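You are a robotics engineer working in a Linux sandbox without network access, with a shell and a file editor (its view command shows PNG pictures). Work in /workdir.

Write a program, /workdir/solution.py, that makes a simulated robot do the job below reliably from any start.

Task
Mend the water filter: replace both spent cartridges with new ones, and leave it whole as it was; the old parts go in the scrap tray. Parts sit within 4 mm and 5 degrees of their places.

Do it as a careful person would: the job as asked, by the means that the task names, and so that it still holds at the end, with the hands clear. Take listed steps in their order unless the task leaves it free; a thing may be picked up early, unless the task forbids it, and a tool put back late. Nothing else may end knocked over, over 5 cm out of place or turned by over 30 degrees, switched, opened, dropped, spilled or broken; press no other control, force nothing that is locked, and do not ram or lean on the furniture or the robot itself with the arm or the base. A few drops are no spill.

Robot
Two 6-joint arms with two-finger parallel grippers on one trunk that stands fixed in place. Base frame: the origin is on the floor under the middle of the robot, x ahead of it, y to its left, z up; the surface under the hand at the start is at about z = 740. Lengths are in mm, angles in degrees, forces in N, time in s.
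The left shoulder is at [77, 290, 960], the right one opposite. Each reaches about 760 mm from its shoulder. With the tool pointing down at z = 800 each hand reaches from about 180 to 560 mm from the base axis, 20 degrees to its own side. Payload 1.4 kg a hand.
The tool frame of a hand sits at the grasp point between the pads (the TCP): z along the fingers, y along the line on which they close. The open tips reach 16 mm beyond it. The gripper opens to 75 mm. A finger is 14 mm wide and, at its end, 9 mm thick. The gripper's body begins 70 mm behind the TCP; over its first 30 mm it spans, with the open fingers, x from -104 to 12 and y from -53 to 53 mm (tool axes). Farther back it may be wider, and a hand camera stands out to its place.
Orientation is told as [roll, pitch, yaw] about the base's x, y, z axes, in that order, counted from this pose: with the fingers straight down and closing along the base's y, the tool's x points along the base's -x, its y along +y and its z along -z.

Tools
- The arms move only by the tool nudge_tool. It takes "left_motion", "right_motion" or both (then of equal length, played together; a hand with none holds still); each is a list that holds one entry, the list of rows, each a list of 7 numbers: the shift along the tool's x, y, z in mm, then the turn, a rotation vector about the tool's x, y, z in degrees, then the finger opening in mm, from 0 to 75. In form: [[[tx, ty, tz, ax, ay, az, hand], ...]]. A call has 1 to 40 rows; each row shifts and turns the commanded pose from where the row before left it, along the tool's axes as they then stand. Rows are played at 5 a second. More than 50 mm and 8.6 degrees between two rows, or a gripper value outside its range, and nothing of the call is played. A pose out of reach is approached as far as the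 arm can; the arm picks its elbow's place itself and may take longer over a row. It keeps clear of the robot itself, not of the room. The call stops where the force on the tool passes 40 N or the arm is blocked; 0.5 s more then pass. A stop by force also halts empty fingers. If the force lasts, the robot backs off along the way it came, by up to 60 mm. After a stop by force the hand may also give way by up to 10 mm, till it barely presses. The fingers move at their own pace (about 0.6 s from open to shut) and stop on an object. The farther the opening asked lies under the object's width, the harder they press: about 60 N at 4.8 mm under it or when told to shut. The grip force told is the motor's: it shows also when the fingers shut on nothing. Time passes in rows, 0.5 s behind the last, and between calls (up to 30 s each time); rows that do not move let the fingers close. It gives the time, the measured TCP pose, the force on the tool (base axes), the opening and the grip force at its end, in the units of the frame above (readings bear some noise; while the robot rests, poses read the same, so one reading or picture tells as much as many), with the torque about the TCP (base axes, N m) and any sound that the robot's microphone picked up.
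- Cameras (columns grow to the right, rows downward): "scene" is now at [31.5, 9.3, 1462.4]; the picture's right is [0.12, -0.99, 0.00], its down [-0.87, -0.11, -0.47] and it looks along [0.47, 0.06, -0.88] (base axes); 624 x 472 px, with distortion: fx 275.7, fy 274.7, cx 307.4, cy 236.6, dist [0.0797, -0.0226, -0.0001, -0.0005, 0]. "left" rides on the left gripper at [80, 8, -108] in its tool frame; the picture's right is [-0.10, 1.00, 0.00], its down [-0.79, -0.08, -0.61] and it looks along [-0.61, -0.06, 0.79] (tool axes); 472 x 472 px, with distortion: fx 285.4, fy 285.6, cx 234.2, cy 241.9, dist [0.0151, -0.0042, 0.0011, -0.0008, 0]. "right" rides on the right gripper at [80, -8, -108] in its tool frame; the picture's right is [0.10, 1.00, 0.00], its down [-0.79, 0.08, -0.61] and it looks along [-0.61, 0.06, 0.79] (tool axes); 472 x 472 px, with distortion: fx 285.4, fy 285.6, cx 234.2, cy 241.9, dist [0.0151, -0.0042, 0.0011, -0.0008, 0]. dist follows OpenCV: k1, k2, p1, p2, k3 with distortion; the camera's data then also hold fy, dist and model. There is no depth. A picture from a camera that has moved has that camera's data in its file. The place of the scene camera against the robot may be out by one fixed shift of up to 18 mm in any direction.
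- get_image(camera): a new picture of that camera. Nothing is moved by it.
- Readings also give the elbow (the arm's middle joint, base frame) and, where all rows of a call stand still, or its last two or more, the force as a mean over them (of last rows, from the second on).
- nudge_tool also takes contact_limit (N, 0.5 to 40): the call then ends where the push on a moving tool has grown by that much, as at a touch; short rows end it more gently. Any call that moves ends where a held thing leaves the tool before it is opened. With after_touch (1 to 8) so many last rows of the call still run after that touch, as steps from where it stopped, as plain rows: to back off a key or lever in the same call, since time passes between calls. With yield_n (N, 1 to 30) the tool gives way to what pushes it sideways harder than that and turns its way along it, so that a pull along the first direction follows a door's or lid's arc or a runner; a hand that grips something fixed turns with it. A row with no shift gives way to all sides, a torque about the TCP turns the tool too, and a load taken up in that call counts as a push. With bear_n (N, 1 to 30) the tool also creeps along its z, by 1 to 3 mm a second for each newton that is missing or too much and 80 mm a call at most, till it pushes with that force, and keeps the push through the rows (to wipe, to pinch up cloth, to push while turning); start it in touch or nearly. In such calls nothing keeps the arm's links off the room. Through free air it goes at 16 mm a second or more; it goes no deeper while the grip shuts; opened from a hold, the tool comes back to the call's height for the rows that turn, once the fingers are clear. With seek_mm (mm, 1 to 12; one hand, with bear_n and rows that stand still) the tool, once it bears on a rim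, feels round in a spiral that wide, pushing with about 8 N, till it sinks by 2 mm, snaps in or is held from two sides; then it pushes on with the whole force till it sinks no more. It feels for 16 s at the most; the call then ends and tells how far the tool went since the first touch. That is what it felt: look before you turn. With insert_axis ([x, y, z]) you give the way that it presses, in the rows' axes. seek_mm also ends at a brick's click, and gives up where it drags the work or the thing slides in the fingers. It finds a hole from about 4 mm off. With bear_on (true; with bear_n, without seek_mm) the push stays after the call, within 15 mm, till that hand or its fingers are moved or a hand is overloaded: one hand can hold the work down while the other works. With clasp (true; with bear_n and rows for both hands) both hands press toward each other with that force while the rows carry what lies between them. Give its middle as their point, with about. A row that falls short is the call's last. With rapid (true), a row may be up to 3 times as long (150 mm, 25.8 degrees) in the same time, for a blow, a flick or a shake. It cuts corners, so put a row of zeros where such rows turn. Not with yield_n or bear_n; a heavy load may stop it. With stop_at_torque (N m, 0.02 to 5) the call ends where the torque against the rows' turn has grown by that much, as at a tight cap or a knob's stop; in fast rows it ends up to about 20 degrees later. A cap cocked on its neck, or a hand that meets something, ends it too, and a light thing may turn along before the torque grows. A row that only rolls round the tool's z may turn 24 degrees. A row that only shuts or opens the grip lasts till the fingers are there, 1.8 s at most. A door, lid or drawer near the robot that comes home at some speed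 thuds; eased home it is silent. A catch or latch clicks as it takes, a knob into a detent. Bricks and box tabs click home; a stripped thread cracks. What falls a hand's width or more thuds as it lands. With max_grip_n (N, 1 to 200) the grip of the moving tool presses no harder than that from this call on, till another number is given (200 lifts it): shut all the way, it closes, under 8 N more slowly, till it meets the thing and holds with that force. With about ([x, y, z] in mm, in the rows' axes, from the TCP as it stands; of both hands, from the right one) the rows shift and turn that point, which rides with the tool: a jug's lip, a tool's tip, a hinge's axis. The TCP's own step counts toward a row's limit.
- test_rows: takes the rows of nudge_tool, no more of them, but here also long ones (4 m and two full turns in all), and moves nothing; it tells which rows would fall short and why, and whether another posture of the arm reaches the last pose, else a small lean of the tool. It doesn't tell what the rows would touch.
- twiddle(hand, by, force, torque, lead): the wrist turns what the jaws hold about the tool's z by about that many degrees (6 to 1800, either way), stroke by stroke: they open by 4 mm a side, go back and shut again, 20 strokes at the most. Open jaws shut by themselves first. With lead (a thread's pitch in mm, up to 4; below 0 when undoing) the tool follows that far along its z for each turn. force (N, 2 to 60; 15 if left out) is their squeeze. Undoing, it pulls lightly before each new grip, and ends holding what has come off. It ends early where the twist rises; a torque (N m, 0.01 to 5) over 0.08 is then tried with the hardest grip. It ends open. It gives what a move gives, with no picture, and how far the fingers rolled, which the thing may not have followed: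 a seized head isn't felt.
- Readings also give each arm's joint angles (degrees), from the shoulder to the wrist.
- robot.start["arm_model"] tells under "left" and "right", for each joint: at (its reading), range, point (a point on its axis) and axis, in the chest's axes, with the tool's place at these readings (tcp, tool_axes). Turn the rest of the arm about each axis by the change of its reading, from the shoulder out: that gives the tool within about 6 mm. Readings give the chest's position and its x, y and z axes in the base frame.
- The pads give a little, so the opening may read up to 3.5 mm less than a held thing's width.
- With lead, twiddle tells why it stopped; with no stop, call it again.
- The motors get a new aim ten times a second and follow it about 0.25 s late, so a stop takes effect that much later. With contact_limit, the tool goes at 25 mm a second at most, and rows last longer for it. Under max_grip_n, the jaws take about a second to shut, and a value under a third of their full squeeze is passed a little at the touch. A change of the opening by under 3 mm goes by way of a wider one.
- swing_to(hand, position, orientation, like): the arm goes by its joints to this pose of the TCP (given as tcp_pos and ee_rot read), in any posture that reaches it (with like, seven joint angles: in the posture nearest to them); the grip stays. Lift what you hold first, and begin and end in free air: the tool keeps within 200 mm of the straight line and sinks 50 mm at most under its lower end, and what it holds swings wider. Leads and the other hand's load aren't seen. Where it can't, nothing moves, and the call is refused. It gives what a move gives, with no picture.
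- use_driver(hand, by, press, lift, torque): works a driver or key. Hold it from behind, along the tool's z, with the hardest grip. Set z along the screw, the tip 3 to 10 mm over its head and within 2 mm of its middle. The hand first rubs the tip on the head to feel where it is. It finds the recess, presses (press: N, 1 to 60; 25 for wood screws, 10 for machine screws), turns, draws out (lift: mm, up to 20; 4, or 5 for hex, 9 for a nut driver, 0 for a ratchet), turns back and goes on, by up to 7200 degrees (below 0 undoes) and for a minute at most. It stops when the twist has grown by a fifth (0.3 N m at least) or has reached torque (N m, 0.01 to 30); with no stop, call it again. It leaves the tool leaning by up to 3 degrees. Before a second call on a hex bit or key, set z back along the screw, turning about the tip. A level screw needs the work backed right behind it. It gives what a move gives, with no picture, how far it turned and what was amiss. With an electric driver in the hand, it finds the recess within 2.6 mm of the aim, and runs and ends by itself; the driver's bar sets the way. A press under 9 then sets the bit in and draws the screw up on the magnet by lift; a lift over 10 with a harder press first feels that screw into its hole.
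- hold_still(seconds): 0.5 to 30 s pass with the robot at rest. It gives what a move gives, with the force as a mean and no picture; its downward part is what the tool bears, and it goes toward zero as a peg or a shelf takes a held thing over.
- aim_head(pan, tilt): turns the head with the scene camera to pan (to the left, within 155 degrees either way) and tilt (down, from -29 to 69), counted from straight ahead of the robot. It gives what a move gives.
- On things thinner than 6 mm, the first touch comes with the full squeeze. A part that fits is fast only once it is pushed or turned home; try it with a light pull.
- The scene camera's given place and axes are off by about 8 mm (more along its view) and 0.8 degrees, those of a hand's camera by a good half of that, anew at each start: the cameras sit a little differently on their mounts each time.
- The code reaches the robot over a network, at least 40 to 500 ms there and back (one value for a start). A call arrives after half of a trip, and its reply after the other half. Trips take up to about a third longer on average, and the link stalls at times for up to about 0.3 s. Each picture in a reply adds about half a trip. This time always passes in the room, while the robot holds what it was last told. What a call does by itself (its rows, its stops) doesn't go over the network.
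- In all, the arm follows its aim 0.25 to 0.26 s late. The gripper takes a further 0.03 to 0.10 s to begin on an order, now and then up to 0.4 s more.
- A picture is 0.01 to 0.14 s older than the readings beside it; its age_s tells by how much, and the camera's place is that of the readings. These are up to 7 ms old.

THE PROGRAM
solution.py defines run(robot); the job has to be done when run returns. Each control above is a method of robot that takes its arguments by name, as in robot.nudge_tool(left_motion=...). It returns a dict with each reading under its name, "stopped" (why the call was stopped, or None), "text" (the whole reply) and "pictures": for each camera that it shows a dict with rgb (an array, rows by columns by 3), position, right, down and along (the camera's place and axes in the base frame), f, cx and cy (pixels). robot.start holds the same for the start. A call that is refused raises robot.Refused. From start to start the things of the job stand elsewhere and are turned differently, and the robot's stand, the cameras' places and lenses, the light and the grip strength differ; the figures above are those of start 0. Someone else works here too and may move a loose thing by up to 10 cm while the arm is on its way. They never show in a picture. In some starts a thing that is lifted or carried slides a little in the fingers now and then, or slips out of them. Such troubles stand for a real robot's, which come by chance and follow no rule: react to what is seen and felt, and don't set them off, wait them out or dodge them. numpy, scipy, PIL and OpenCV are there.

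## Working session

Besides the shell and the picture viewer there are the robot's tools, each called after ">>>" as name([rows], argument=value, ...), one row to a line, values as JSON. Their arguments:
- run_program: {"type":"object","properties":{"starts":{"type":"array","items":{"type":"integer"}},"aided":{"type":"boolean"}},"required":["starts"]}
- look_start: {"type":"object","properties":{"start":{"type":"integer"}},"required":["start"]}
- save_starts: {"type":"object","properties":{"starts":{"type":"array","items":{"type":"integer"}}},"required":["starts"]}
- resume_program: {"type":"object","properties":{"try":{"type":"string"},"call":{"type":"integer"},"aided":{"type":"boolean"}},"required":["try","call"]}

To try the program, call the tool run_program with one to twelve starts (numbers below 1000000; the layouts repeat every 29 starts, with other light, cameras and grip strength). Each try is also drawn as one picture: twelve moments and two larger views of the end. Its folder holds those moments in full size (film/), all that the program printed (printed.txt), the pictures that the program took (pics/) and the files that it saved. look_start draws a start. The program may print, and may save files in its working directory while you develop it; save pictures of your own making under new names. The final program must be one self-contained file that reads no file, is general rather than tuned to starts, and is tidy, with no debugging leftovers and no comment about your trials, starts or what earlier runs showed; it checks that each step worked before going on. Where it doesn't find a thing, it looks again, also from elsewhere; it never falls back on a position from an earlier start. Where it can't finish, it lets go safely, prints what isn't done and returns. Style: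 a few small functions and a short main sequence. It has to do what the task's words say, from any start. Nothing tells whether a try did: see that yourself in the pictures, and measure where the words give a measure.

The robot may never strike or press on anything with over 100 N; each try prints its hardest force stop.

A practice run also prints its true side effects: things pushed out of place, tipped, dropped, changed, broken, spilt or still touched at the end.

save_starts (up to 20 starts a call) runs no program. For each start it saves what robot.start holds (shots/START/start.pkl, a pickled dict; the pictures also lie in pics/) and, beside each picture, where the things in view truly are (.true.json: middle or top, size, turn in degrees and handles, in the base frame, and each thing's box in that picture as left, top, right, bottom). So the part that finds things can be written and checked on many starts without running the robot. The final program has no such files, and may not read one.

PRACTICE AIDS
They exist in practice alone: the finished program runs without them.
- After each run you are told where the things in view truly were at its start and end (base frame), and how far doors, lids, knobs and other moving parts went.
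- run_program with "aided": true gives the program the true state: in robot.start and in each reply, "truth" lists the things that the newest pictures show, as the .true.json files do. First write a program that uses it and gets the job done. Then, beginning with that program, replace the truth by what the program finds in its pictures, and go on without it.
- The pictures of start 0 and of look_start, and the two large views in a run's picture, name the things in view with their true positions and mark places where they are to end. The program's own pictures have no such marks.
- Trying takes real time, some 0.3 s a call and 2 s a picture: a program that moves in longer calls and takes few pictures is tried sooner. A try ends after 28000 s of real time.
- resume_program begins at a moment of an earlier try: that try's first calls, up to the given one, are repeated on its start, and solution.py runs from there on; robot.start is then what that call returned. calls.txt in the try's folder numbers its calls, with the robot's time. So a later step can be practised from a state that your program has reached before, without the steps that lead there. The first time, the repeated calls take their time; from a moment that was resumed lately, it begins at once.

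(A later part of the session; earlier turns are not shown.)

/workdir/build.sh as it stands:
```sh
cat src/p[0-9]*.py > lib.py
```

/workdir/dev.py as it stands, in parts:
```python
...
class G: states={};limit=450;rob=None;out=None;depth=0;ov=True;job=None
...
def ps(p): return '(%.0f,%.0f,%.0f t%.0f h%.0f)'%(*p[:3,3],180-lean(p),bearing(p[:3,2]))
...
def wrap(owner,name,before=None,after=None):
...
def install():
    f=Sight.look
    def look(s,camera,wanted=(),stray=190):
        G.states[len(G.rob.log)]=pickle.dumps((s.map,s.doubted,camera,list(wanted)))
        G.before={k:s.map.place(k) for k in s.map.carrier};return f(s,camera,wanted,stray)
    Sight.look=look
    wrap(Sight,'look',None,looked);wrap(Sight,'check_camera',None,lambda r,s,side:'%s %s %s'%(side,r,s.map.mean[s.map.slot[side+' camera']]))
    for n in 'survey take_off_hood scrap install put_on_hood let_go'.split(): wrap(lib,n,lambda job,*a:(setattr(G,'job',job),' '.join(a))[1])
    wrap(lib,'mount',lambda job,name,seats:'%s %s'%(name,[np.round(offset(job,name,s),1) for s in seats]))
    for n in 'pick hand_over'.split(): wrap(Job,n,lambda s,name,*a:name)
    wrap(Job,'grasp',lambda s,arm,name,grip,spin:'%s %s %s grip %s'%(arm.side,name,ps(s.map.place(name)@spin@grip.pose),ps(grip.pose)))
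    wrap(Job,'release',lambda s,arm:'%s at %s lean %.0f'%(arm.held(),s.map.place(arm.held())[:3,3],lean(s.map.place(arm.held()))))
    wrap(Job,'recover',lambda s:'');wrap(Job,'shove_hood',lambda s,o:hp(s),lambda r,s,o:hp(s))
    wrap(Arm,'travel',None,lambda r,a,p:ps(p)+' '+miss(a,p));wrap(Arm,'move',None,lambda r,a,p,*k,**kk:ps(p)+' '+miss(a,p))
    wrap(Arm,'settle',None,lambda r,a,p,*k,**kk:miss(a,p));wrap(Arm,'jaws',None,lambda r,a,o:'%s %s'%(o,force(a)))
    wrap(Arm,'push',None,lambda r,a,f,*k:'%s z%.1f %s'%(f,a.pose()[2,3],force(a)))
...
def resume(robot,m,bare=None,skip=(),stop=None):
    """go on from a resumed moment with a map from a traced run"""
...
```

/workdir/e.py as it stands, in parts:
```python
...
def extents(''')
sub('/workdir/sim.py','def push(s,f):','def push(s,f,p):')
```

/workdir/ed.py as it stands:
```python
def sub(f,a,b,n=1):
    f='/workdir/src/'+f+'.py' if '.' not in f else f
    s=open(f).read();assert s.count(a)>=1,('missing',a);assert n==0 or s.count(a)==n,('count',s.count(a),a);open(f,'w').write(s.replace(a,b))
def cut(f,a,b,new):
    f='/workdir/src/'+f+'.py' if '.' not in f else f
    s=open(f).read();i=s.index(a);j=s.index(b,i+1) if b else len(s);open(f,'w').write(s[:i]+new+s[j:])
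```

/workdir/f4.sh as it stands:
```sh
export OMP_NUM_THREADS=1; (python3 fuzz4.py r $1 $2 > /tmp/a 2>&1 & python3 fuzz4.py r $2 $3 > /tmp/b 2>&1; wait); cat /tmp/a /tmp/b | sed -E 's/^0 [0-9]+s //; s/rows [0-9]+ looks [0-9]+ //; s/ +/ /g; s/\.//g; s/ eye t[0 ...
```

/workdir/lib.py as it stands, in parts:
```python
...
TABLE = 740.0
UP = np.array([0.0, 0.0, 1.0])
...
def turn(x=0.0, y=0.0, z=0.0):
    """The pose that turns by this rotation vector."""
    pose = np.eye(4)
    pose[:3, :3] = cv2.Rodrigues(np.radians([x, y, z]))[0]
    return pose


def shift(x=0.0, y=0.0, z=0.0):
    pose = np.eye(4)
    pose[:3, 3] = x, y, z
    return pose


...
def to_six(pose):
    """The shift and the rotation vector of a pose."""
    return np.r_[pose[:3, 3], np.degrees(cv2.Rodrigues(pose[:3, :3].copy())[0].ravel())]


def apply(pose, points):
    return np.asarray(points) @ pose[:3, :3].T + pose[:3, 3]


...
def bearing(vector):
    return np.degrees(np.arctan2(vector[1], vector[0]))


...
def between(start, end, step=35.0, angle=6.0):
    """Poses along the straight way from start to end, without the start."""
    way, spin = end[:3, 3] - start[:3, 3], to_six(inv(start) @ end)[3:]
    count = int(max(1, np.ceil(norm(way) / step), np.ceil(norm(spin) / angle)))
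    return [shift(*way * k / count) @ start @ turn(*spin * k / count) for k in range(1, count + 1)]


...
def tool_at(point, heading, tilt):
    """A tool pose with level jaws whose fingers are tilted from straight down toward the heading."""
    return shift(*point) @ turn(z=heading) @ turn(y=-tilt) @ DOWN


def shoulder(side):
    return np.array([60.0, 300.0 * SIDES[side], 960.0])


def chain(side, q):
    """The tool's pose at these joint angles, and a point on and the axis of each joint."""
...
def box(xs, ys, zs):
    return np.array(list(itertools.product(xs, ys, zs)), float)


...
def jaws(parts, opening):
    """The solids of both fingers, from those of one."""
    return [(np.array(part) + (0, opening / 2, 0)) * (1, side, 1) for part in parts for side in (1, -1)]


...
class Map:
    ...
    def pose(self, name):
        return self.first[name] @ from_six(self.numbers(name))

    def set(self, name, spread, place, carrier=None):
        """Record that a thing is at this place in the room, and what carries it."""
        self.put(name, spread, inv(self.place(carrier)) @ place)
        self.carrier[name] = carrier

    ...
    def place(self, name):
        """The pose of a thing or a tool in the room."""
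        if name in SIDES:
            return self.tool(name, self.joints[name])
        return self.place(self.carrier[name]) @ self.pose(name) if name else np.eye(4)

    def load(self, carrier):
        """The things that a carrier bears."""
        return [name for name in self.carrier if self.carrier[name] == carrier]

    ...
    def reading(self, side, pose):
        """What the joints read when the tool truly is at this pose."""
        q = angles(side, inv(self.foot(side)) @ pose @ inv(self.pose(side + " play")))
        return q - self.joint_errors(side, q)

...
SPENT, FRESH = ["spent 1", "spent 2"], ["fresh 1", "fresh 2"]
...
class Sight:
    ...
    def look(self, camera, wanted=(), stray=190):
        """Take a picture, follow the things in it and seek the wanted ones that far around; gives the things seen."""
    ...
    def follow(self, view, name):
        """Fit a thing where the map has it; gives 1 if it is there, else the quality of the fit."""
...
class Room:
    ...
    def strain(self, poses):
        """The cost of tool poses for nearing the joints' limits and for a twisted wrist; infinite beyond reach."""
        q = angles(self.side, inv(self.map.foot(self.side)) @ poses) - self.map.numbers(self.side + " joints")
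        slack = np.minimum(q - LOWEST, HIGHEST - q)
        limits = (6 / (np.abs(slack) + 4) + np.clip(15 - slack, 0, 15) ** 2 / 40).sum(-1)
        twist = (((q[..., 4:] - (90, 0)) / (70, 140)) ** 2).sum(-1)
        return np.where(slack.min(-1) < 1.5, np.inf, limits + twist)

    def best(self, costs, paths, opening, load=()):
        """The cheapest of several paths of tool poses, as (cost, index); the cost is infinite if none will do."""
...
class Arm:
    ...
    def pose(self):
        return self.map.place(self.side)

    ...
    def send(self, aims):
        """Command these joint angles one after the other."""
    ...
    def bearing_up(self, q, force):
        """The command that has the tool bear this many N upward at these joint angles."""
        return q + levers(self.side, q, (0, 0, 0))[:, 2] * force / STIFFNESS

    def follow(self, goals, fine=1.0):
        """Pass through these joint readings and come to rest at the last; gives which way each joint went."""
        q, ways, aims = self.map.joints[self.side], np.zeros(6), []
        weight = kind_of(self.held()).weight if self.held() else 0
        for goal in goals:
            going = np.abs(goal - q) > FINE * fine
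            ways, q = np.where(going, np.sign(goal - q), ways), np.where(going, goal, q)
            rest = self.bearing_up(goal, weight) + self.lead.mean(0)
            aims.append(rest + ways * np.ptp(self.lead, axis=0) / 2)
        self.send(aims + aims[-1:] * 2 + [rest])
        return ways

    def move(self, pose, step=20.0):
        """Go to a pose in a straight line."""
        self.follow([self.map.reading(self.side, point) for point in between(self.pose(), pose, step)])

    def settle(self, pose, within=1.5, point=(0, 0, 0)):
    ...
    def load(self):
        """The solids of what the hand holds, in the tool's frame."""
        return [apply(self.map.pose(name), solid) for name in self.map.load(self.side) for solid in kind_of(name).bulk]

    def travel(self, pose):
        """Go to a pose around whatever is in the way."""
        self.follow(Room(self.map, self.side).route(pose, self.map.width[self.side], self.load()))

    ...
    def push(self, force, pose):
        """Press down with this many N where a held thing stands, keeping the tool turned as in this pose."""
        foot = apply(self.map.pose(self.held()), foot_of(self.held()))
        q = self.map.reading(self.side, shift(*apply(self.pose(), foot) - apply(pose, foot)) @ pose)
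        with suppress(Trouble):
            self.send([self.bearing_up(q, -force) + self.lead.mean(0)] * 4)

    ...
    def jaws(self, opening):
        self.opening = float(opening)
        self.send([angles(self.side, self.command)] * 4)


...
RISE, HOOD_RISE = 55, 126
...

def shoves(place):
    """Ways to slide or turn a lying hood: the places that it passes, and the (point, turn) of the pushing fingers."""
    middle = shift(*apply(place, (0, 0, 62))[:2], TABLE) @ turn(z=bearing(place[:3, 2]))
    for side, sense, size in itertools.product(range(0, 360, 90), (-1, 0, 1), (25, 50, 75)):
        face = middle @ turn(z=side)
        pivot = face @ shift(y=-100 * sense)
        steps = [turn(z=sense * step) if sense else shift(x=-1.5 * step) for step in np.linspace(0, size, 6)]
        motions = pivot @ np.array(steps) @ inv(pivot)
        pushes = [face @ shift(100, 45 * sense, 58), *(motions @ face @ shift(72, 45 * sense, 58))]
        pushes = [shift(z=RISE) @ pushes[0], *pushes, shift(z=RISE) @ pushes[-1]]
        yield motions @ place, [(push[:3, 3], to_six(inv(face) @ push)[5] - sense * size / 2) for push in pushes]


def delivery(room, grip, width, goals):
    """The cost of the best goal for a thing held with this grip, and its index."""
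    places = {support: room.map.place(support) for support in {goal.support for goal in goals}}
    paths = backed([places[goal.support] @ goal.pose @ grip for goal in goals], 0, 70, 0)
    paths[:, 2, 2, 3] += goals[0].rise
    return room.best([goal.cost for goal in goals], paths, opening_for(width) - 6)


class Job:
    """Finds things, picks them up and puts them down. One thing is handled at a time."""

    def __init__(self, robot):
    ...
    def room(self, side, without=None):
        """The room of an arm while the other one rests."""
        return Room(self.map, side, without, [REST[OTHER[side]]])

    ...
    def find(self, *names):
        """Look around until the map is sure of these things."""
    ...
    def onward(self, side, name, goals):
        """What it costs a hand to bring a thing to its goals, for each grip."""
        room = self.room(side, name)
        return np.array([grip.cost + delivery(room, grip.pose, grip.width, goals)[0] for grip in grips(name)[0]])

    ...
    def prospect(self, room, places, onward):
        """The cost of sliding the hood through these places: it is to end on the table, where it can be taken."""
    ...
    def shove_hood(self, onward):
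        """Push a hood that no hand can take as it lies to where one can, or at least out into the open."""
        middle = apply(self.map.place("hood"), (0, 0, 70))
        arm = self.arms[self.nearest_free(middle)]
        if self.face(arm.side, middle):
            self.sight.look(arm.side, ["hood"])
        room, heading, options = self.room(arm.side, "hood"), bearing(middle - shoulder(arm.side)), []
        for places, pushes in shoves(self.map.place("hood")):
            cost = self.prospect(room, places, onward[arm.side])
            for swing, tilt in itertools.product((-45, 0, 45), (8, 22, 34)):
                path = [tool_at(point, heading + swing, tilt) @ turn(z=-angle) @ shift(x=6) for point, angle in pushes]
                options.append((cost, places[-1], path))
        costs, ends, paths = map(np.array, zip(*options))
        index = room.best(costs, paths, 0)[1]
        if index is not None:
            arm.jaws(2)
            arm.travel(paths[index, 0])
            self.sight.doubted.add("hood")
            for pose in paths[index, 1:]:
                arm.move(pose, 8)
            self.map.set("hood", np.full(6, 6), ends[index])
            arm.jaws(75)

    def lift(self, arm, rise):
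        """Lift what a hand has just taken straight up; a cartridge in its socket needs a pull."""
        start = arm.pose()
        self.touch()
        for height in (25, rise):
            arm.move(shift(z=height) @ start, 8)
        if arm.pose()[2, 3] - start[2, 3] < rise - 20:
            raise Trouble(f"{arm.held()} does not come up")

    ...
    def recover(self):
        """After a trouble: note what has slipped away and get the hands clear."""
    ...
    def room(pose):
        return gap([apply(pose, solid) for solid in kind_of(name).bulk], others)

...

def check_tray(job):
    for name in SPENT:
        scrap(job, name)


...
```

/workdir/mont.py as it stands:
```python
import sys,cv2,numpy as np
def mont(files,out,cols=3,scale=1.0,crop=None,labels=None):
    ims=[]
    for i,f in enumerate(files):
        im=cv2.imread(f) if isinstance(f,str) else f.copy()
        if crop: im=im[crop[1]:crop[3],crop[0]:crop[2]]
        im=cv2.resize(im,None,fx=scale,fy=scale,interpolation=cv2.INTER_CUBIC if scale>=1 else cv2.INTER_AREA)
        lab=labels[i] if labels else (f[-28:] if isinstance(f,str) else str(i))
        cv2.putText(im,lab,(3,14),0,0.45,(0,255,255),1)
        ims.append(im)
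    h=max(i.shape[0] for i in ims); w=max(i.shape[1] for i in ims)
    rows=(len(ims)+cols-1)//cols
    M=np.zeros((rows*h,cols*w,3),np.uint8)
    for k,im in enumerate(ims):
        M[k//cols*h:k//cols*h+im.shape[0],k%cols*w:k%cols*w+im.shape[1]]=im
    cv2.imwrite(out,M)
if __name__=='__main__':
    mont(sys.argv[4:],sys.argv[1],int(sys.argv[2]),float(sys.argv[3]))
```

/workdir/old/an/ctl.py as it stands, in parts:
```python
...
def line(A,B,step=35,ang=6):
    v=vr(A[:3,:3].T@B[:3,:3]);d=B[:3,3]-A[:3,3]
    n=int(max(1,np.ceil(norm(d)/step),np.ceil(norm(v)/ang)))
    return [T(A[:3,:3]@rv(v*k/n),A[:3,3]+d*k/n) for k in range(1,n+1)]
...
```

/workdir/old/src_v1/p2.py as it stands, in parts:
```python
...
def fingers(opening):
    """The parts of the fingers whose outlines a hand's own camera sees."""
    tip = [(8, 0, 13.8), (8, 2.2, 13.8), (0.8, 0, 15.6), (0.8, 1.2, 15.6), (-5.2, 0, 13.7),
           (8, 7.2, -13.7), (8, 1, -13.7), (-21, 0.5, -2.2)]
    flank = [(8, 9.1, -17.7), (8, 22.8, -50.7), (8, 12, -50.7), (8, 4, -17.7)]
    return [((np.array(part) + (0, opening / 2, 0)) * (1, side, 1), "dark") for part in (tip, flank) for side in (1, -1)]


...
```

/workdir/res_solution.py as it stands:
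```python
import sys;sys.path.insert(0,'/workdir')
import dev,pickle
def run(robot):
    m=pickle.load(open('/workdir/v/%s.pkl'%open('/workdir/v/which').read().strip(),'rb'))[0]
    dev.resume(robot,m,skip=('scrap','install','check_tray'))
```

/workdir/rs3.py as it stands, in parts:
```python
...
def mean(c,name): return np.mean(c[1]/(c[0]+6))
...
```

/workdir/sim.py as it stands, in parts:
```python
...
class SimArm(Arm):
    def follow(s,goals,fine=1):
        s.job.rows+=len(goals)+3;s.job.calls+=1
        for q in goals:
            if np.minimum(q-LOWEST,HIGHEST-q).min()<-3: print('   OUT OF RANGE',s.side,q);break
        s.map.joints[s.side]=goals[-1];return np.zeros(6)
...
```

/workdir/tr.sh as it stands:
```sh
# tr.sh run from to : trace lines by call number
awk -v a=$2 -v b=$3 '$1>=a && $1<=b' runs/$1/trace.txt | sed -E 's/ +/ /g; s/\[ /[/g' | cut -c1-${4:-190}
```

```bash
cd /workdir; python3 - <<'E'
from ed import *
cut('p8','def shoves(place):','def delivery(','''def shoves(place):
    """Ways to slide or turn a lying hood: the places that it passes, and the (point, turn) of the pushing fingers."""
    middle = shift(*apply(place, (0, 0, 62))[:2], TABLE) @ turn(z=bearing(place[:3, 2]))
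    for side, sense, size in itertools.product(range(0, 360, 90), (-1, 0, 1), (25, 50, 75)):
        face = middle @ turn(z=side)
        pivot = face @ shift(y=-100 * sense)
        steps = [turn(z=sense * step) if sense else shift(x=-1.5 * step) for step in np.linspace(0, size, 6)]
        motions = pivot @ np.array(steps) @ inv(pivot)
        pushes = [face @ shift(100, 45 * sense, 58), *(motions @ face @ shift(72, 45 * sense, 58))]
        pushes = [shift(z=RISE) @ pushes[0], *pushes, shift(z=RISE) @ pushes[-1]]
        yield motions @ place, [(push[:3, 3], to_six(inv(face) @ push)[5] - sense * size / 2) for push in pushes]


def drags(place):
    """Like shoves, but the fingertips bear on top of the hood and draw it toward the robot."""
    for way, size in itertools.product(range(120, 241, 30), (60, 120, 180)):
        ahead = apply(turn(z=way), (1, 0, 0))
        steps = np.linspace(0, size, 7)[:, None] * ahead
        points = np.r_[apply(place, (0, 0, 62))[:2], TABLE + 42] + 25 * ahead + steps
        points = [points[0] + 75 * UP, *points, points[-1] + 75 * UP]
        yield np.array([shift(*step) @ place for step in steps]), [(point, 0) for point in points]


''')
sub('p8','''        for places, pushes in shoves(self.map.place("hood")):''','''        for places, pushes in itertools.chain(shoves(self.map.place("hood")), drags(self.map.place("hood"))):''')
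sub('p8','(-45, 0, 45), (8, 22, 34))','(-45, 0, 45), (8, 22, 34, 46))')
sub('p8','''            for pose in paths[index, 1:]:
                arm.move(pose, 8)
''','''            arm.sweep(paths[index], 8)
''')
sub('p7','''    def move(self, pose, step=20.0):
        """Go to a pose in a straight line."""
        self.follow([self.map.reading(self.side, point) for point in between(self.pose(), pose, step)])
''','''    def sweep(self, poses, step):
        """Go along the straight lines from each pose to the next."""
        self.follow([self.map.reading(self.side, pose) for leg in zip(poses, poses[1:]) for pose in between(*leg, step)])

    def move(self, pose, step=20.0):
        self.sweep([self.pose(), pose], step)
''')
E
sh build.sh; awk 'length>120' lib.py; sh f4.sh 0 10 20
```

```text
        self.follow([self.map.reading(self.side, pose) for leg in zip(poses, poses[1:]) for pose in between(*leg, step)])
0:ssPOK2PON0 1:sPPOK1 2:sPOK1PON0 3:ssPPOK2 4:sPOK1PON0 5:PPOK0 6:POK0PON0 7:sPPOK1 8:POK0PON0 9:sPPOK1 10:sPOK1PON0 11:sPPOK1 12:sPOK1PON0 13:sPsPOK2 14:sPOK1PON0 15:ssPPOK2 16:sPOK1PON0 17:sPPOK1 18:ssPOK2PON0 19:ssPPOK2 
```

```bash
cd /workdir; python3 - <<'E'
from ed import *
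sub('p7','''        self.follow([self.map.reading(self.side, pose) for leg in zip(poses, poses[1:]) for pose in between(*leg, step)])
''','''        way = [pose for leg in zip(poses, poses[1:]) for pose in between(*leg, step)]
        self.follow([self.map.reading(self.side, pose) for pose in way])
''')
sub('/workdir/dev.py',"wrap(Arm,'settle'","wrap(Job,'prospect',None,None);wrap(Arm,'settle'")
sub('/workdir/dev.py',"wrap(Job,'prospect',None,None);","")
E
sh build.sh
```

```text
(no output)
```

>>> resume_program(try="043_start209", call=264, aided=true)

```text
start 209: the program ran to its end; ended at 1459 s after 439 calls; force stops 0; side effects: none; picture: runs/045_start209/film.png
truly, at the start (base frame, mm): water filter middle [468.0, -42.0, 828.0], turned -83.0 degrees; filter hood middle [470.0, -20.0, 839.0], turned -83.0 degrees; fresh cartridge middle [360.0, -31.0, 794.0], turned 28.0 degrees; fresh cartridge middle [389.0, 183.0, 794.0], turned -72.0 degrees; spent cartridge middle [466.0, 16.0, 825.0], turned -83.0 degrees; spent cartridge middle [474.0, -57.0, 825.0], turned -83.0 degrees; filter scrap top [435.0, -240.0, 744.0], turned -90.0 degrees; scrap tray middle [435.0, -240.0, 755.0], turned -90.0 degrees; cartridge holder middle [470.0, 200.0, 751.0], turned -90.0 degrees; filter leaflet middle [669.0, -89.0, 873.0], turned -89.0 degrees
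truly, at the end (base frame, mm): water filter middle [468.0, -42.0, 828.0], turned -83.0 degrees; filter hood middle [442.0, -564.0, 809.0], turned -120.0 degrees; fresh cartridge middle [458.0, 94.0, 762.0], turned -101.0 degrees; fresh cartridge middle [474.0, -58.0, 825.0], turned -156.0 degrees; spent cartridge middle [476.0, -228.0, 766.0], turned -179.0 degrees; spent cartridge middle [386.0, -230.0, 766.0], turned 1.0 degrees; filter scrap top [435.0, -240.0, 744.0], turned -90.0 degrees; scrap tray middle [435.0, -240.0, 755.0], turned -90.0 degrees; cartridge holder middle [470.0, 200.0, 751.0], turned -90.0 degrees
truly, parts that move: door lever turns from 0 (shut) to 40 (open) degrees: -0 at the start, -0 to -0 on the way, -0 at the end
Gave up: not found: filter. Not done: put the hood back, check the tray.
28 filter is not where it was; 89 filter is not where it was; 120 not found: filter; 171 filter is not where it was; 225 the right arm was stopped; 258 filter is not where it was; 327 filter is not where it was; 386 filter is not where it was; 416 not found: filter;
calls 440 t 1458.9 cpu 152
```

```bash
cd /workdir; sed -n '263,268p;283,296p' runs/044_start209/calls.txt; grep -n -E "^ *(2[0-9]|30) " runs/044_start209/trace.txt | cut -c1-150; sh tr.sh 045_start209 215 240 150
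```

```text
263 541.1 s nudge_tool
264 543.1 s nudge_tool
265 544.0 s swing_to
266 544.9 s swing_to
267 545.2 s get_image
268 549.4 s nudge_tool
283 579.7 s nudge_tool
284 581.9 s nudge_tool
285 584.2 s nudge_tool
286 584.4 s get_image
287 588.6 s nudge_tool
288 589.8 s hold_still
289 590.7 s swing_to
290 592.0 s hold_still
291 592.9 s swing_to
292 594.4 s nudge_tool
293 596.4 s nudge_tool
294 600.7 s nudge_tool
295 600.9 s get_image
296 605.2 s nudge_tool
21: 20  582    =move (559,-506,906 t40 h-17) r miss [ 3.4 -0.8 -6.4] [-0.   0.2 -0.1] F[ 3 -1 -3] w59.1
22: 21  584    =move (559,-506,936 t40 h-17) r miss [ 2.5 -1.6 -4.3] [0.1 0.  0.1] F[ 1  0 -2] w59.1
23: 22  584   =look right hod[in hand [ -0.3  -3.8 140.8] l0] DOUBT {'spent 2'} ERR 
24: 23  589   !! stopped in row 12 (right hand): the held thing left the tool; the commanded pose is now the measured one thud 
25: 23  589   TROUBLE the right arm was stopped
26: 23  589  recover 
27: 28  594   =jaws 0 F[1 0 0] w0.0
28: 29  596   =jaws 75 F[0 0 0] w74.9
29: 29  596  put_on_hood 
30: 30  601   =travel (463,-463,1003 t40 h-22) r miss [ 0.3 -0.9 -2.7] [-0.   0.5 -0.2] F[ 1 -1  0] w74.9
217 1003 =settle r miss [1.1 0.9 0.4] [-0. -0.1 -0.1] F[1 0 -1] w75.1
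218 1003 =look right hod ERR 
219 1006 =move (517,-558,880 t40 h-31) r miss [-1.4 1.7 -0.7] [0.1 0.4 -0. ] F[-2 1 -1] w75.1
223 1012 =settle r miss [-0. -0.2 0.9] [0.2 -0.1 0.1] F[-1 1 -1] w75.1
224 1014 =jaws 0 F[2 0 0] w59.3
225 1016 !! stopped in row 7 (right hand): the held thing left the tool; the commanded pose is now the measured one None 
225 1016 TROUBLE the right arm was stopped
225 1016 recover 
230 1022 =jaws 0 F[0 0 0] w0.0
231 1024 =jaws 75 F[0 0 0] w74.8
231 1024 put_on_hood 
232 1026 =travel (433,-511,1002 t40 h-29) r miss [0.8 -1.6 4.8] [0.1 -0.6 0.1] F[-1 0 -1] w74.8
233 1026 =look right hod(-6,4,-2|2) ERR 
233 1026 pick hood
233 1026 grasp right hood (522,-561,879 t50 h-30) grip (-0,-5,139 t50 h90)
234 1029 =jaws 75 F[-1 1 0] w74.8
235 1031 =travel (468,-530,930 t50 h-30) r miss [-0.9 -0.4 -5.1] [-0.1 1.2 -0.4] F[1 0 0] w74.8
236 1033 =move (468,-530,930 t50 h-30) r miss [-0.9 -1.9 -0.4] [-0.1 0.4 0.1] F[1 0 0] w74.8
236 1033 =settle r miss [-0.9 -1.9 -0.4] [-0.1 0.4 0.1] F[1 0 0] w74.8
237 1033 =look right hod ERR 
238 1036 =move (497,-547,902 t50 h-30) r miss [-1.7 -0.6 -1.7] [-0.2 0.6 0.1] F[-1 2 0] w74.8
240 1039 =settle r miss [-0.6 -1.1 -0.3] [0. 0.1 0. ] F[-1 0 0] w74.8
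```

```bash
cd /workdir; python3 - <<'E'
from off import *
import pickle
s=pickle.load(open('runs/044_start209/states.pkl','rb'))
m=pickle.loads(s[31])[0]
for n in FRESH: print(n,m.place(n)[:3,3])
n=max(FRESH,key=lambda n:m.place(n)[1,3])
m.set(n,np.full(6,10),shift(420,90,763)@turn(z=180)@turn(y=90))
print(m.carrier,m.place('hood'))
pickle.dump((m,),open('v/m209b.pkl','wb'))
E
echo m209b > v/which
```

```text
fresh 1 [474.2 -52.6 869.1]
fresh 2 [465.8  20.9 869.2]
{'filter': None, 'spent 1': None, 'spent 2': None, 'hood': None, 'tray': None, 'leaflet': None, 'holder': None, 'fresh 1': 'filter', 'fresh 2': None} [[  -0.3    1.    -0.1  573. ]
 [  -1.    -0.3    0.  -508. ]
 [   0.     0.1    1.   742.7]
 [   0.     0.     0.     1. ]]
```

>>> resume_program(try="044_start209", call=293, aided=true)

```text
start 209: the program ran to its end; ended at 984 s after 158 calls; force stops 0; side effects: none; picture: runs/046_start209/film.png
truly, at the start (base frame, mm): water filter middle [468.0, -42.0, 828.0], turned -83.0 degrees; filter hood middle [470.0, -20.0, 839.0], turned -83.0 degrees; fresh cartridge middle [360.0, -31.0, 794.0], turned 28.0 degrees; fresh cartridge middle [389.0, 183.0, 794.0], turned -72.0 degrees; spent cartridge middle [466.0, 16.0, 825.0], turned -83.0 degrees; spent cartridge middle [474.0, -57.0, 825.0], turned -83.0 degrees; filter scrap top [435.0, -240.0, 744.0], turned -90.0 degrees; scrap tray middle [435.0, -240.0, 755.0], turned -90.0 degrees; cartridge holder middle [470.0, 200.0, 751.0], turned -90.0 degrees; filter leaflet middle [669.0, -89.0, 873.0], turned -89.0 degrees
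truly, at the end (base frame, mm): water filter middle [468.0, -42.0, 828.0], turned -83.0 degrees; filter hood middle [668.0, -552.0, 770.0], turned -111.0 degrees; fresh cartridge middle [458.0, 94.0, 762.0], turned -101.0 degrees; fresh cartridge middle [474.0, -58.0, 825.0], turned -156.0 degrees; spent cartridge middle [476.0, -228.0, 766.0], turned -179.0 degrees; spent cartridge middle [386.0, -230.0, 766.0], turned 1.0 degrees; filter scrap top [435.0, -240.0, 744.0], turned -90.0 degrees; scrap tray middle [435.0, -240.0, 755.0], turned -90.0 degrees; cartridge holder middle [470.0, 200.0, 751.0], turned -90.0 degrees
Gave up: no hand can take hood. Not done: take off the hood, scrap the first spent cartridge, scrap the second spent cartridge, fit the first new cartridge, fit the second new cartridge, put the hood back, check the tray.
12 no hand can take hood; 27 no hand can take hood; 42 no hand can take hood; 55 no hand can take hood; 68 no hand can take hood; 87 no hand can take hood; 106 no hand can take hood; 139 not found: hood; 153 no hand can take hood;
calls 159 t 984.4 cpu 68
```

```bash
cd /workdir; sh tr.sh 046_start209 0 70 150; grep shove runs/046_start209/trace.txt
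```

```text
 3 603 =look scene fir sp1 sp2(-7,13,-4|2) try let hor fr2(-7,16,0|11) DOUBT {'hood'} ERR spent2(7,-0,-3|-0)
 3 603 take_off_hood 
 4 606 =travel (498,-477,1026 t25 h-22) r miss [0.3 0.7 -5.7] [-0.2 0.8 -0.2] F[-3 0 -2] w75.0
 5 606 =look right hod(21,-11,26|93) ERR 
 5 606 pick hood
 5 606 shove_hood [658.4 -544. 769.3] h-21 l89
 6 612 =travel (558,-503,900 t40 h-22) r miss [-3.6 -0.2 -8. ] [-0.1 1.1 -0.3] F[2 0 -1] w75.0
 7 612 =look right hod(-2,-1,1|0) ERR 
 8 616 =jaws 2 F[2 0 1] w1.3
 9 618 =travel (624,-528,853 t46 h-22) r miss [-4.8 -0.6 -0.5] [-0.1 0.3 -0.2] F[-7 2 0] w1.3
 12 630 =jaws 75 F[-2 1 -1] w74.9
 12 630 =shove_hood [552.9 -485.2 770.6] h-21 l90
 12 630 TROUBLE no hand can take hood
 12 630 recover 
 16 634 take_off_hood 
 17 638 =travel (542,-482,925 t25 h-21) r miss [1.2 0.5 2.8] [0.1 -0.5 0.1] F[-4 2 -1] w74.9
 18 638 =look right DOUBT {'hood'} ERR 
 19 642 =travel (417,-435,1050 t25 h-21) r miss [1.3 -0.1 1.9] [0.3 -0.4 0.3] F[1 0 0] w74.9
 20 642 =look right hod(109,-61,-0|0) let ERR hood(2,-4,0|-0)
 20 642 pick hood
 20 642 shove_hood [662.2 -546.6 770.2] h-21 l90
 21 648 =travel (562,-505,900 t40 h-22) r miss [-0.7 -0.9 0.3] [0.1 0.6 -0. ] F[3 -1 2] w74.9
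 22 648 =look right ERR 
 23 653 =jaws 2 F[1 0 0] w1.9
 24 655 =travel (630,-530,853 t46 h-22) r miss [-1.6 -2.4 2.2] [-0.1 0.1 -0.2] F[0 -1 1] w1.9
 27 668 =jaws 75 F[-2 0 -2] w74.9
 27 668 =shove_hood [506.3 -456.6 770.2] h-21 l90
 27 668 TROUBLE no hand can take hood
 27 668 recover 
 31 672 take_off_hood 
 32 675 =travel (458,-441,961 t25 h-20) r miss [2. 0.9 -1.3] [-0. -0.2 -0. ] F[0 1 -1] w74.9
 33 675 =look right let DOUBT {'hood'} ERR 
 34 680 =travel (361,-407,957 t40 h-20) r miss [-0.7 0.5 -0.2] [0.2 0.2 0.1] F[0 1 1] w74.9
 35 680 =look right hod(157,-90,0|1) let ERR 
 35 680 pick hood
 35 680 shove_hood [662.9 -546.9 771. ] h-21 l89
 36 687 =travel (562,-506,901 t40 h-22) r miss [-3.4 3.8 -1.2] [-0.4 0.8 -0.3] F[-1 1 0] w74.9
 37 687 =look right hod(-2,0,0|0) ERR 
 38 691 =jaws 2 F[-1 1 0] w2.9
 39 693 =travel (628,-530,853 t46 h-22) r miss [-3. 1. -0.4] [-0.2 0.6 -0.4] F[-2 0 0] w2.9
 42 706 =jaws 75 F[-1 0 -1] w74.9
 42 706 =shove_hood [505. -456.7 770.9] h-21 l89
 42 706 TROUBLE no hand can take hood
 42 706 recover 
 46 710 take_off_hood 
 47 712 =travel (458,-442,902 t40 h-20) r miss [-1.2 1. -0.9] [0.1 -0.2 0.1] F[-2 1 -2] w74.9
 48 712 =look right hod(157,-90,-0|0) ERR 
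 48 712 pick hood
 48 712 shove_hood [661.8 -547. 771. ] h-21 l89
 49 717 =travel (533,-494,868 t55 h-22) r miss [-0.4 1.7 -2.1] [-0.1 0.8 -0.3] F[1 0 0] w74.9
 50 717 =look right ERR 
 51 722 =jaws 2 F[0 0 1] w1.2
 52 725 =travel (629,-530,853 t46 h-22) r miss [-0.9 0.6 2.9] [-0.1 -0.4 0. ] F[-6 2 0] w1.2
 55 738 =jaws 75 F[-2 0 -2] w74.8
 55 738 =shove_hood [505.9 -457. 771. ] h-21 l89
 55 738 TROUBLE no hand can take hood
 55 738 recover 
 59 742 take_off_hood 
 60 746 =travel (495,-455,926 t25 h-20) r miss [-0.4 1. 0.4] [0.2 -0.2 -0. ] F[-6 1 -3] w74.8
 61 746 =look right hod(157,-91,1|0) ERR 
 61 746 pick hood
 61 746 shove_hood [663.1 -548.2 770.9] h-21 l90
 62 751 =travel (562,-507,901 t40 h-22) r miss [-3. 2.6 -3.3] [0.1 0.6 -0.3] F[-1 0 1] w74.8
 63 751 =look right ERR 
 64 756 =jaws 2 F[0 0 1] w2.8
 65 758 =travel (631,-531,853 t46 h-22) r miss [-3.9 1.4 -1.6] [-0.1 0.6 -0.1] F[-4 2 -1] w2.8
 68 771 =jaws 75 F[-2 0 -1] w74.8
 68 771 =shove_hood [507.2 -458.2 770.9] h-21 l90
 68 771 TROUBLE no hand can take hood
 68 771 recover 
  5  606    shove_hood [ 658.4 -544.   769.3] h-21 l89
 12  630    =shove_hood [ 552.9 -485.2  770.6] h-21 l90
 20  642    shove_hood [ 662.2 -546.6  770.2] h-21 l90
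 27  668    =shove_hood [ 506.3 -456.6  770.2] h-21 l90
 35  680    shove_hood [ 662.9 -546.9  771. ] h-21 l89
 42  706    =shove_hood [ 505.  -456.7  770.9] h-21 l89
 48  712    shove_hood [ 661.8 -547.   771. ] h-21 l89
 55  738    =shove_hood [ 505.9 -457.   771. ] h-21 l89
 61  746    shove_hood [ 663.1 -548.2  770.9] h-21 l90
 68  771    =shove_hood [ 507.2 -458.2  770.9] h-21 l90
 80  791    shove_hood [ 665.9 -549.2  769.6] h-21 l90
 87  817    =shove_hood [ 509.  -458.1  771. ] h-21 l90
 99  836    shove_hood [ 669.3 -549.   770.8] h-21 l90
106  862    =shove_hood [ 489.3 -549.   770.8] h-21 l90
146  951    shove_hood [ 669.  -548.6  771.2] h-21 l89
153  976    =shove_hood [ 512.7 -458.3  770.9] h-21 l89
```

```bash
cd /workdir; python3 - <<'E'
import pickle,numpy as np
L=pickle.load(open('runs/046_start209/log.pkl','rb'))
for k in (9,10,11,24,25,26,39,40,41):
    n,a,r=L[k];print(k,n,len(a['right_motion'][0]),r['right_tcp_pos'],r['right_ee_rot'],r['right_wrist_force'],r['stopped'])
E
ls runs/046_start209/film
```

```text
9 nudge_tool 7 [620.3, -535.3, 852.2] [-1.9, -45.0, -17.9] [-6.6, 2.3, 0.1] None
10 nudge_tool 40 [519.0, -474.3, 848.0] [-2.1, -44.9, -17.8] [-1.1, -0.9, -3.1] None
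11 nudge_tool 1 [518.8, -474.4, 847.7] [-2.0, -44.8, -17.8] [0.1, -0.6, -1.3] None
24 nudge_tool 7 [629.1, -538.5, 854.6] [-1.9, -45.2, -18.0] [0.3, -1.0, 1.1] None
25 nudge_tool 40 [475.8, -448.6, 821.1] [-1.9, -45.7, -18.0] [-1.2, -0.9, -4.0] None
26 nudge_tool 7 [473.4, -447.3, 849.5] [-1.9, -44.9, -18.0] [-0.4, 0.3, -0.1] None
39 nudge_tool 7 [625.8, -535.6, 852.0] [-2.0, -44.7, -17.7] [-1.7, 0.0, 0.5] None
40 nudge_tool 40 [475.0, -446.6, 822.5] [-2.0, -45.7, -18.0] [-1.5, -1.1, -3.3] None
41 nudge_tool 7 [473.1, -446.1, 849.4] [-2.0, -45.0, -18.0] [-0.5, -1.5, -1.4] None
00_541s.png
01_571s.png
02_603s.png
03_638s.png
04_708s.png
05_746s.png
06_788s.png
07_833s.png
08_878s.png
09_878s.png
10_974s.png
11_984s.png
```

View /workdir/runs/046_start209/ov/022.jpg

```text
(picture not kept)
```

```bash
cd /workdir; cat > solution.py <<'E'
import sys;sys.path.insert(0,'/workdir')
import dev,pickle,lib
from lib import *
def exp(job):
    job.find('hood');arm=job.arms['right'];m=job.map
    def truth():
        job.face('right',apply(m.place('hood'),(0,0,70)));job.sight.look('right',['hood'])
        print([ (t['centre'],t['yaw']) for t in dev.G.rob.truth if t['name']=='filter hood'],apply(m.place('hood'),(0,0,70)).round())
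    for force,tilt,op in ((7,46,2),(14,46,2),(14,34,2),(14,46,40)):
        truth();mid=apply(m.place('hood'),(0,0,62));h=bearing(mid-shoulder('right'));a=-apply(turn(z=h),(1,0,0))
        p=tool_at(np.r_[mid[:2],TABLE+72]+15*a,h,tilt)
        try:
            arm.jaws(op);arm.travel(shift(z=40)@p);arm.move(p,8)
            qs=[m.reading('right',shift(*a*s)@p) for s in [0]*4+list(range(0,51,5))+[50]*3]
            arm.send([arm.bearing_up(q,-force)+arm.lead.mean(0) for q in qs]);print(force,tilt,dev.ps(p),dev.ps(arm.pose()),dev.force(arm))
            arm.move(shift(z=50)@arm.pose());arm.jaws(75)
        except Trouble as t: print(t);job.recover()
    truth();raise KeyError
lib.take_off_hood=exp
def run(robot):
    m=pickle.load(open('/workdir/v/m209b.pkl','rb'))[0]
    dev.resume(robot,m,skip=('scrap','install','check_tray'))
E
```

```text
(no output)
```

>>> resume_program(try="044_start209", call=293, aided=true)

```text
start 209: the program ran to its end; ended at 696 s after 48 calls; force stops 0; side effects: none; picture: runs/047_start209/film.png
truly, at the start (base frame, mm): water filter middle [468.0, -42.0, 828.0], turned -83.0 degrees; filter hood middle [470.0, -20.0, 839.0], turned -83.0 degrees; fresh cartridge middle [360.0, -31.0, 794.0], turned 28.0 degrees; fresh cartridge middle [389.0, 183.0, 794.0], turned -72.0 degrees; spent cartridge middle [466.0, 16.0, 825.0], turned -83.0 degrees; spent cartridge middle [474.0, -57.0, 825.0], turned -83.0 degrees; filter scrap top [435.0, -240.0, 744.0], turned -90.0 degrees; scrap tray middle [435.0, -240.0, 755.0], turned -90.0 degrees; cartridge holder middle [470.0, 200.0, 751.0], turned -90.0 degrees; filter leaflet middle [669.0, -89.0, 873.0], turned -89.0 degrees
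truly, at the end (base frame, mm): water filter middle [468.0, -42.0, 828.0], turned -83.0 degrees; filter hood middle [632.0, -536.0, 770.0], turned -111.0 degrees; fresh cartridge middle [458.0, 94.0, 762.0], turned -101.0 degrees; fresh cartridge middle [474.0, -58.0, 825.0], turned -156.0 degrees; spent cartridge middle [476.0, -228.0, 766.0], turned -179.0 degrees; spent cartridge middle [386.0, -230.0, 766.0], turned 1.0 degrees; filter scrap top [435.0, -240.0, 744.0], turned -90.0 degrees; scrap tray middle [435.0, -240.0, 755.0], turned -90.0 degrees; cartridge holder middle [470.0, 200.0, 751.0], turned -90.0 degrees; filter leaflet middle [669.0, -89.0, 873.0], turned -89.0 degrees
[([657.0, -546.0, 770.0], -111.0)] [ 658. -545.  771.]
7 46 (636,-536,812 t46 h-22) (597,-521,814 t47 h-22) F[ 6 -3  7] w1.3
[([655.0, -545.0, 770.0], -111.0)] [ 658. -545.  771.]
the right arm was stopped
[([655.0, -545.0, 770.0], -111.0)] [ 656. -544.  771.]
the right arm was stopped
[([632.0, -536.0, 770.0], -111.0)] [ 632. -534.  771.]
the right arm was stopped
[([632.0, -536.0, 770.0], -111.0)] [ 632. -534.  771.]
Traceback (most recent call last):
  File "/workdir/lib.py", line 1686, in run
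    trouble = persist(job, *step)
  File "/workdir/lib.py", line 1654, in persist
    return step(job, *names)
  File "solution.py", line 18, in exp
    truth();raise KeyError
            ^^^^^^^^^^^^^^
KeyError

calls 49 t 695.7 cpu 8
```

```bash
cd /workdir; sh tr.sh 047_start209 0 70 220 | grep -v -E "jaws|travel"
```

```text
 3 603 =look scene fir sp1 sp2(-8,13,-4|2) try let hor fr2(-7,16,0|11) DOUBT {'hood'} ERR spent2(6,-0,-2|1)
 5 606 =look right hod(21,-11,27|93) ERR 
 7 611 =look right hod(-1,-1,1|0) ERR 
 10 619 =move (636,-536,812 t46 h-22) r miss [-0.4 -1.7 4.8] [-0.1 -0.1 0. ] F[1 0 1] w1.3
 12 626 =move (597,-521,864 t47 h-22) r miss [2.5 -1.1 -2.7] [0. 0. -0.1] F[1 0 0] w1.3
 15 629 =look right ERR 
 18 638 =move (636,-536,812 t46 h-22) r miss [0.5 -1.2 5.1] [-0.1 -0. -0.1] F[-1 1 1] w2.5
 19 643 !! stopped in row 20 (right hand): the arm was blocked (hand on something outside); the commanded pose is now the measured one None 
 19 643 recover 
 24 649 =move (577,-513,837 t48 h-22) r miss [-0.1 0. -2.7] [-0. 0.4 0. ] F[2 0 -2] w2.5
 26 651 =look right hod ERR 
 29 661 =move (635,-536,812 t34 h-22) r miss [0.4 -1.4 8.6] [-0.1 -0.7 0.1] F[-8 3 1] w2.5
 30 666 !! stopped in row 20 (right hand): the arm was blocked (hand on something outside); the commanded pose is now the measured one None 
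 30 666 recover 
 35 672 =move (592,-519,841 t39 h-22) r miss [0.7 -0.6 -4.8] [0.1 0.1 0.1] F[2 0 -1] w2.5
 37 674 =look right hod(-25,10,-0|0) ERR 
 40 682 =move (610,-525,812 t46 h-22) r miss [-0.2 -0.6 5.3] [-0. -0.2 -0.1] F[-2 1 1] w40.2
 41 688 !! stopped in row 20 (right hand): the arm was blocked (hand on something outside); the commanded pose is now the measured one None 
 41 688 recover 
 46 694 =move (550,-502,837 t48 h-22) r miss [1.5 0.6 -1.8] [-0.1 0.1 -0.1] F[3 -2 0] w40.2
 48 696 =look right hod ERR 
```

```bash
cd /workdir; python3 - <<'E'
from ed import *
sub('solution.py','((7,46,2),(14,46,2),(14,34,2),(14,46,40))','((5,26,2),(9,26,2),(5,15,2),(9,15,2),(9,34,2),(5,5,2))')
sub('solution.py','+15*a,h,tilt)','+45*a,h,tilt);print("strain",job.room("right").strain(p))')
E
```

```text
(no output)
```

>>> resume_program(try="044_start209", call=293, aided=true)

```text
start 209: the program ran to its end; ended at 734 s after 55 calls; force stops 0; side effects: none; picture: runs/048_start209/film.png
truly, at the start (base frame, mm): water filter middle [468.0, -42.0, 828.0], turned -83.0 degrees; filter hood middle [470.0, -20.0, 839.0], turned -83.0 degrees; fresh cartridge middle [360.0, -31.0, 794.0], turned 28.0 degrees; fresh cartridge middle [389.0, 183.0, 794.0], turned -72.0 degrees; spent cartridge middle [466.0, 16.0, 825.0], turned -83.0 degrees; spent cartridge middle [474.0, -57.0, 825.0], turned -83.0 degrees; filter scrap top [435.0, -240.0, 744.0], turned -90.0 degrees; scrap tray middle [435.0, -240.0, 755.0], turned -90.0 degrees; cartridge holder middle [470.0, 200.0, 751.0], turned -90.0 degrees; filter leaflet middle [669.0, -89.0, 873.0], turned -89.0 degrees
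truly, at the end (base frame, mm): water filter middle [468.0, -42.0, 828.0], turned -83.0 degrees; filter hood middle [495.0, -479.0, 770.0], turned -112.0 degrees; fresh cartridge middle [458.0, 94.0, 762.0], turned -101.0 degrees; fresh cartridge middle [474.0, -58.0, 825.0], turned -156.0 degrees; spent cartridge middle [476.0, -228.0, 766.0], turned -179.0 degrees; spent cartridge middle [386.0, -230.0, 766.0], turned 1.0 degrees; filter scrap top [435.0, -240.0, 744.0], turned -90.0 degrees; scrap tray middle [435.0, -240.0, 755.0], turned -90.0 degrees; cartridge holder middle [470.0, 200.0, 751.0], turned -90.0 degrees; filter leaflet middle [669.0, -89.0, 873.0], turned -89.0 degrees
[([657.0, -546.0, 770.0], -111.0)] [ 657. -545.  770.]
strain inf
5 26 (608,-525,812 t26 h-22) (577,-513,816 t30 h-22) F[ 9 -4  6] w1.4
[([629.0, -534.0, 770.0], -111.0)] [ 657. -545.  770.]
strain inf
9 26 (608,-525,812 t26 h-22) (578,-513,815 t30 h-22) F[ 8 -4  9] w2.5
[([601.0, -523.0, 770.0], -112.0)] [ 601. -521.  771.]
strain 0.8954040583342701
5 15 (552,-501,812 t15 h-22) (523,-490,816 t19 h-22) F[ 8 -4  6] w1.4
[([577.0, -513.0, 770.0], -111.0)] [ 576. -511.  770.]
strain 0.5690751947156351
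9 15 (527,-491,812 t15 h-22) (502,-481,816 t19 h-22) F[ 8 -2  7] w1.4
[([553.0, -503.0, 770.0], -112.0)] [ 552. -501.  770.]
strain 0.4209797489041428
9 34 (503,-481,812 t34 h-22) (470,-468,815 t37 h-22) F[ 5 -3  6] w1.3
[([519.0, -489.0, 770.0], -112.0)] [ 518. -486.  770.]
strain 0.5459276815770802
5 5 (469,-466,812 t5 h-22) (443,-456,816 t9 h-21) F[ 6 -4  6] w2.5
[([495.0, -479.0, 770.0], -112.0)] [ 495. -476.  770.]
Traceback (most recent call last):
  File "/workdir/lib.py", line 1686, in run
    trouble = persist(job, *step)
  File "/workdir/lib.py", line 1654, in persist
    return step(job, *names)
  File "solution.py", line 18, in exp
    truth();raise KeyError
            ^^^^^^^^^^^^^^
KeyError

calls 56 t 733.3 cpu 13
```

```bash
cd /workdir; python3 - <<'E'
from ed import *
cut('p8','def shoves(place):','def delivery(','''def shoves(place):
    """Ways to slide or turn a lying hood: the places that it passes, the fingers' (point, turn), their force down."""
    middle = shift(*apply(place, (0, 0, 62))[:2], TABLE) @ turn(z=bearing(place[:3, 2]))
    for side, sense, size in itertools.product(range(0, 360, 90), (-1, 0, 1), (25, 50, 75)):
        face = middle @ turn(z=side)
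        pivot = face @ shift(y=-100 * sense)
        steps = [turn(z=sense * step) if sense else shift(x=-1.5 * step) for step in np.linspace(0, size, 6)]
        motions = pivot @ np.array(steps) @ inv(pivot)
        pushes = [face @ shift(100, 45 * sense, 58), *(motions @ face @ shift(72, 45 * sense, 58))]
        yield motions @ place, [(push[:3, 3], to_six(inv(face) @ push)[5] - sense * size / 2) for push in pushes], 0


def drags(place):
    """Like shoves, but the fingertips bear on top of the hood and draw it toward the robot."""
    top = np.r_[apply(place, (0, 0, 62))[:2], TABLE + 75]
    for way, size in itertools.product(range(120, 241, 30), (70, 130, 190)):
        steps = apply(turn(z=way), box(np.linspace(0, size, 7), [0], [0]))
        start = top + apply(turn(z=way), (40, 0, 0))
        yield np.array([shift(*step) @ place for step in steps]), [(start + step, 0) for step in steps], 6


''')
cut('p8','        room, heading, options = self.room(arm.side, "hood")','    def lift(self','''        room, heading, options = self.room(arm.side, "hood"), bearing(middle - shoulder(arm.side)), []
        for places, pushes, force in [*shoves(self.map.place("hood")), *drags(self.map.place("hood"))]:
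            cost = self.prospect(room, places, onward[arm.side])
            for swing, tilt in itertools.product((-45, 0, 45), (8, 22, 33)):
                path = [tool_at(point, heading + swing, tilt) @ turn(z=-angle) @ shift(x=6) for point, angle in pushes]
                options.append((cost, places[-1], force, [shift(z=RISE) @ path[0], *path, shift(z=RISE) @ path[-1]]))
        costs, ends, forces, paths = map(np.array, zip(*options))
        index = room.best(costs, paths, 0)[1]
        if index is not None:
            above, *path, away = paths[index]
            arm.jaws(2)
            arm.travel(above)
            self.sight.doubted.add("hood")
            arm.move(path[0], 8)
            arm.sweep(path, 8, forces[index])
            arm.move(away)
            self.map.set("hood", np.full(6, 6), ends[index])
            arm.jaws(75)

''')
sub('p7','''    def sweep(self, poses, step):
        """Go along the straight lines from each pose to the next."""''','''    def sweep(self, poses, step, force=0.0):
        """Go along the straight lines from each pose to the next, bearing down with this many N."""''')
sub('p7','self.follow([self.map.reading(self.side, pose) for pose in way])','self.follow([self.map.reading(self.side, pose) for pose in way], force=force)')
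sub('p7','def follow(self, goals, fine=1.0):','def follow(self, goals, fine=1.0, force=0.0):')
sub('p7','rest = self.bearing_up(goal, weight) +','rest = self.bearing_up(goal, weight - force) +')
sub('/workdir/sim.py','def follow(s,goals,fine=1):','def follow(s,goals,fine=1,force=0):')
E
sh build.sh; awk 'length>120' lib.py; sh f4.sh 0 10 20; cp res_solution.py solution.py
```

```text
0:ssPOK2PON0 1:sPPOK1 2:ssPOK2PON0 3:ssssssssFAIL 4:sPOK1PON0 5:PPOK0 6:POK0PON0 7:sPPOK1 8:POK0PON0 9:sPPOK1 10:sPOK1PON0 11:sPPOK1 12:sPOK1PON0 13:sPsPOK2 14:sPOK1PON0 15:ssssssssFAIL 16:sPOK1PON0 17:sPPOK1 18:ssssssssFAIL 19:ssPPOK2 
```

>>> resume_program(try="044_start209", call=293, aided=true)

```text
start 209: the program ran to its end; ended at 865 s after 137 calls; force stops 0; side effects: none; picture: runs/049_start209/film.png
truly, at the start (base frame, mm): water filter middle [468.0, -42.0, 828.0], turned -83.0 degrees; filter hood middle [470.0, -20.0, 839.0], turned -83.0 degrees; fresh cartridge middle [360.0, -31.0, 794.0], turned 28.0 degrees; fresh cartridge middle [389.0, 183.0, 794.0], turned -72.0 degrees; spent cartridge middle [466.0, 16.0, 825.0], turned -83.0 degrees; spent cartridge middle [474.0, -57.0, 825.0], turned -83.0 degrees; filter scrap top [435.0, -240.0, 744.0], turned -90.0 degrees; scrap tray middle [435.0, -240.0, 755.0], turned -90.0 degrees; cartridge holder middle [470.0, 200.0, 751.0], turned -90.0 degrees; filter leaflet middle [669.0, -89.0, 873.0], turned -89.0 degrees
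truly, at the end (base frame, mm): water filter middle [468.0, -42.0, 828.0], turned -83.0 degrees; filter hood middle [469.0, -21.0, 839.0], turned -83.0 degrees; fresh cartridge middle [458.0, 94.0, 762.0], turned -101.0 degrees; fresh cartridge middle [474.0, -58.0, 825.0], turned -156.0 degrees; spent cartridge middle [477.0, -227.0, 766.0], turned -179.0 degrees; spent cartridge middle [386.0, -230.0, 766.0], turned 1.0 degrees; filter scrap top [435.0, -240.0, 744.0], turned -90.0 degrees; scrap tray middle [435.0, -240.0, 755.0], turned -90.0 degrees; cartridge holder middle [470.0, 200.0, 751.0], turned -90.0 degrees
13 no hand can take hood; 27 no hand can take hood; 41 no hand can take hood;
calls 138 t 865.4 cpu 30
```

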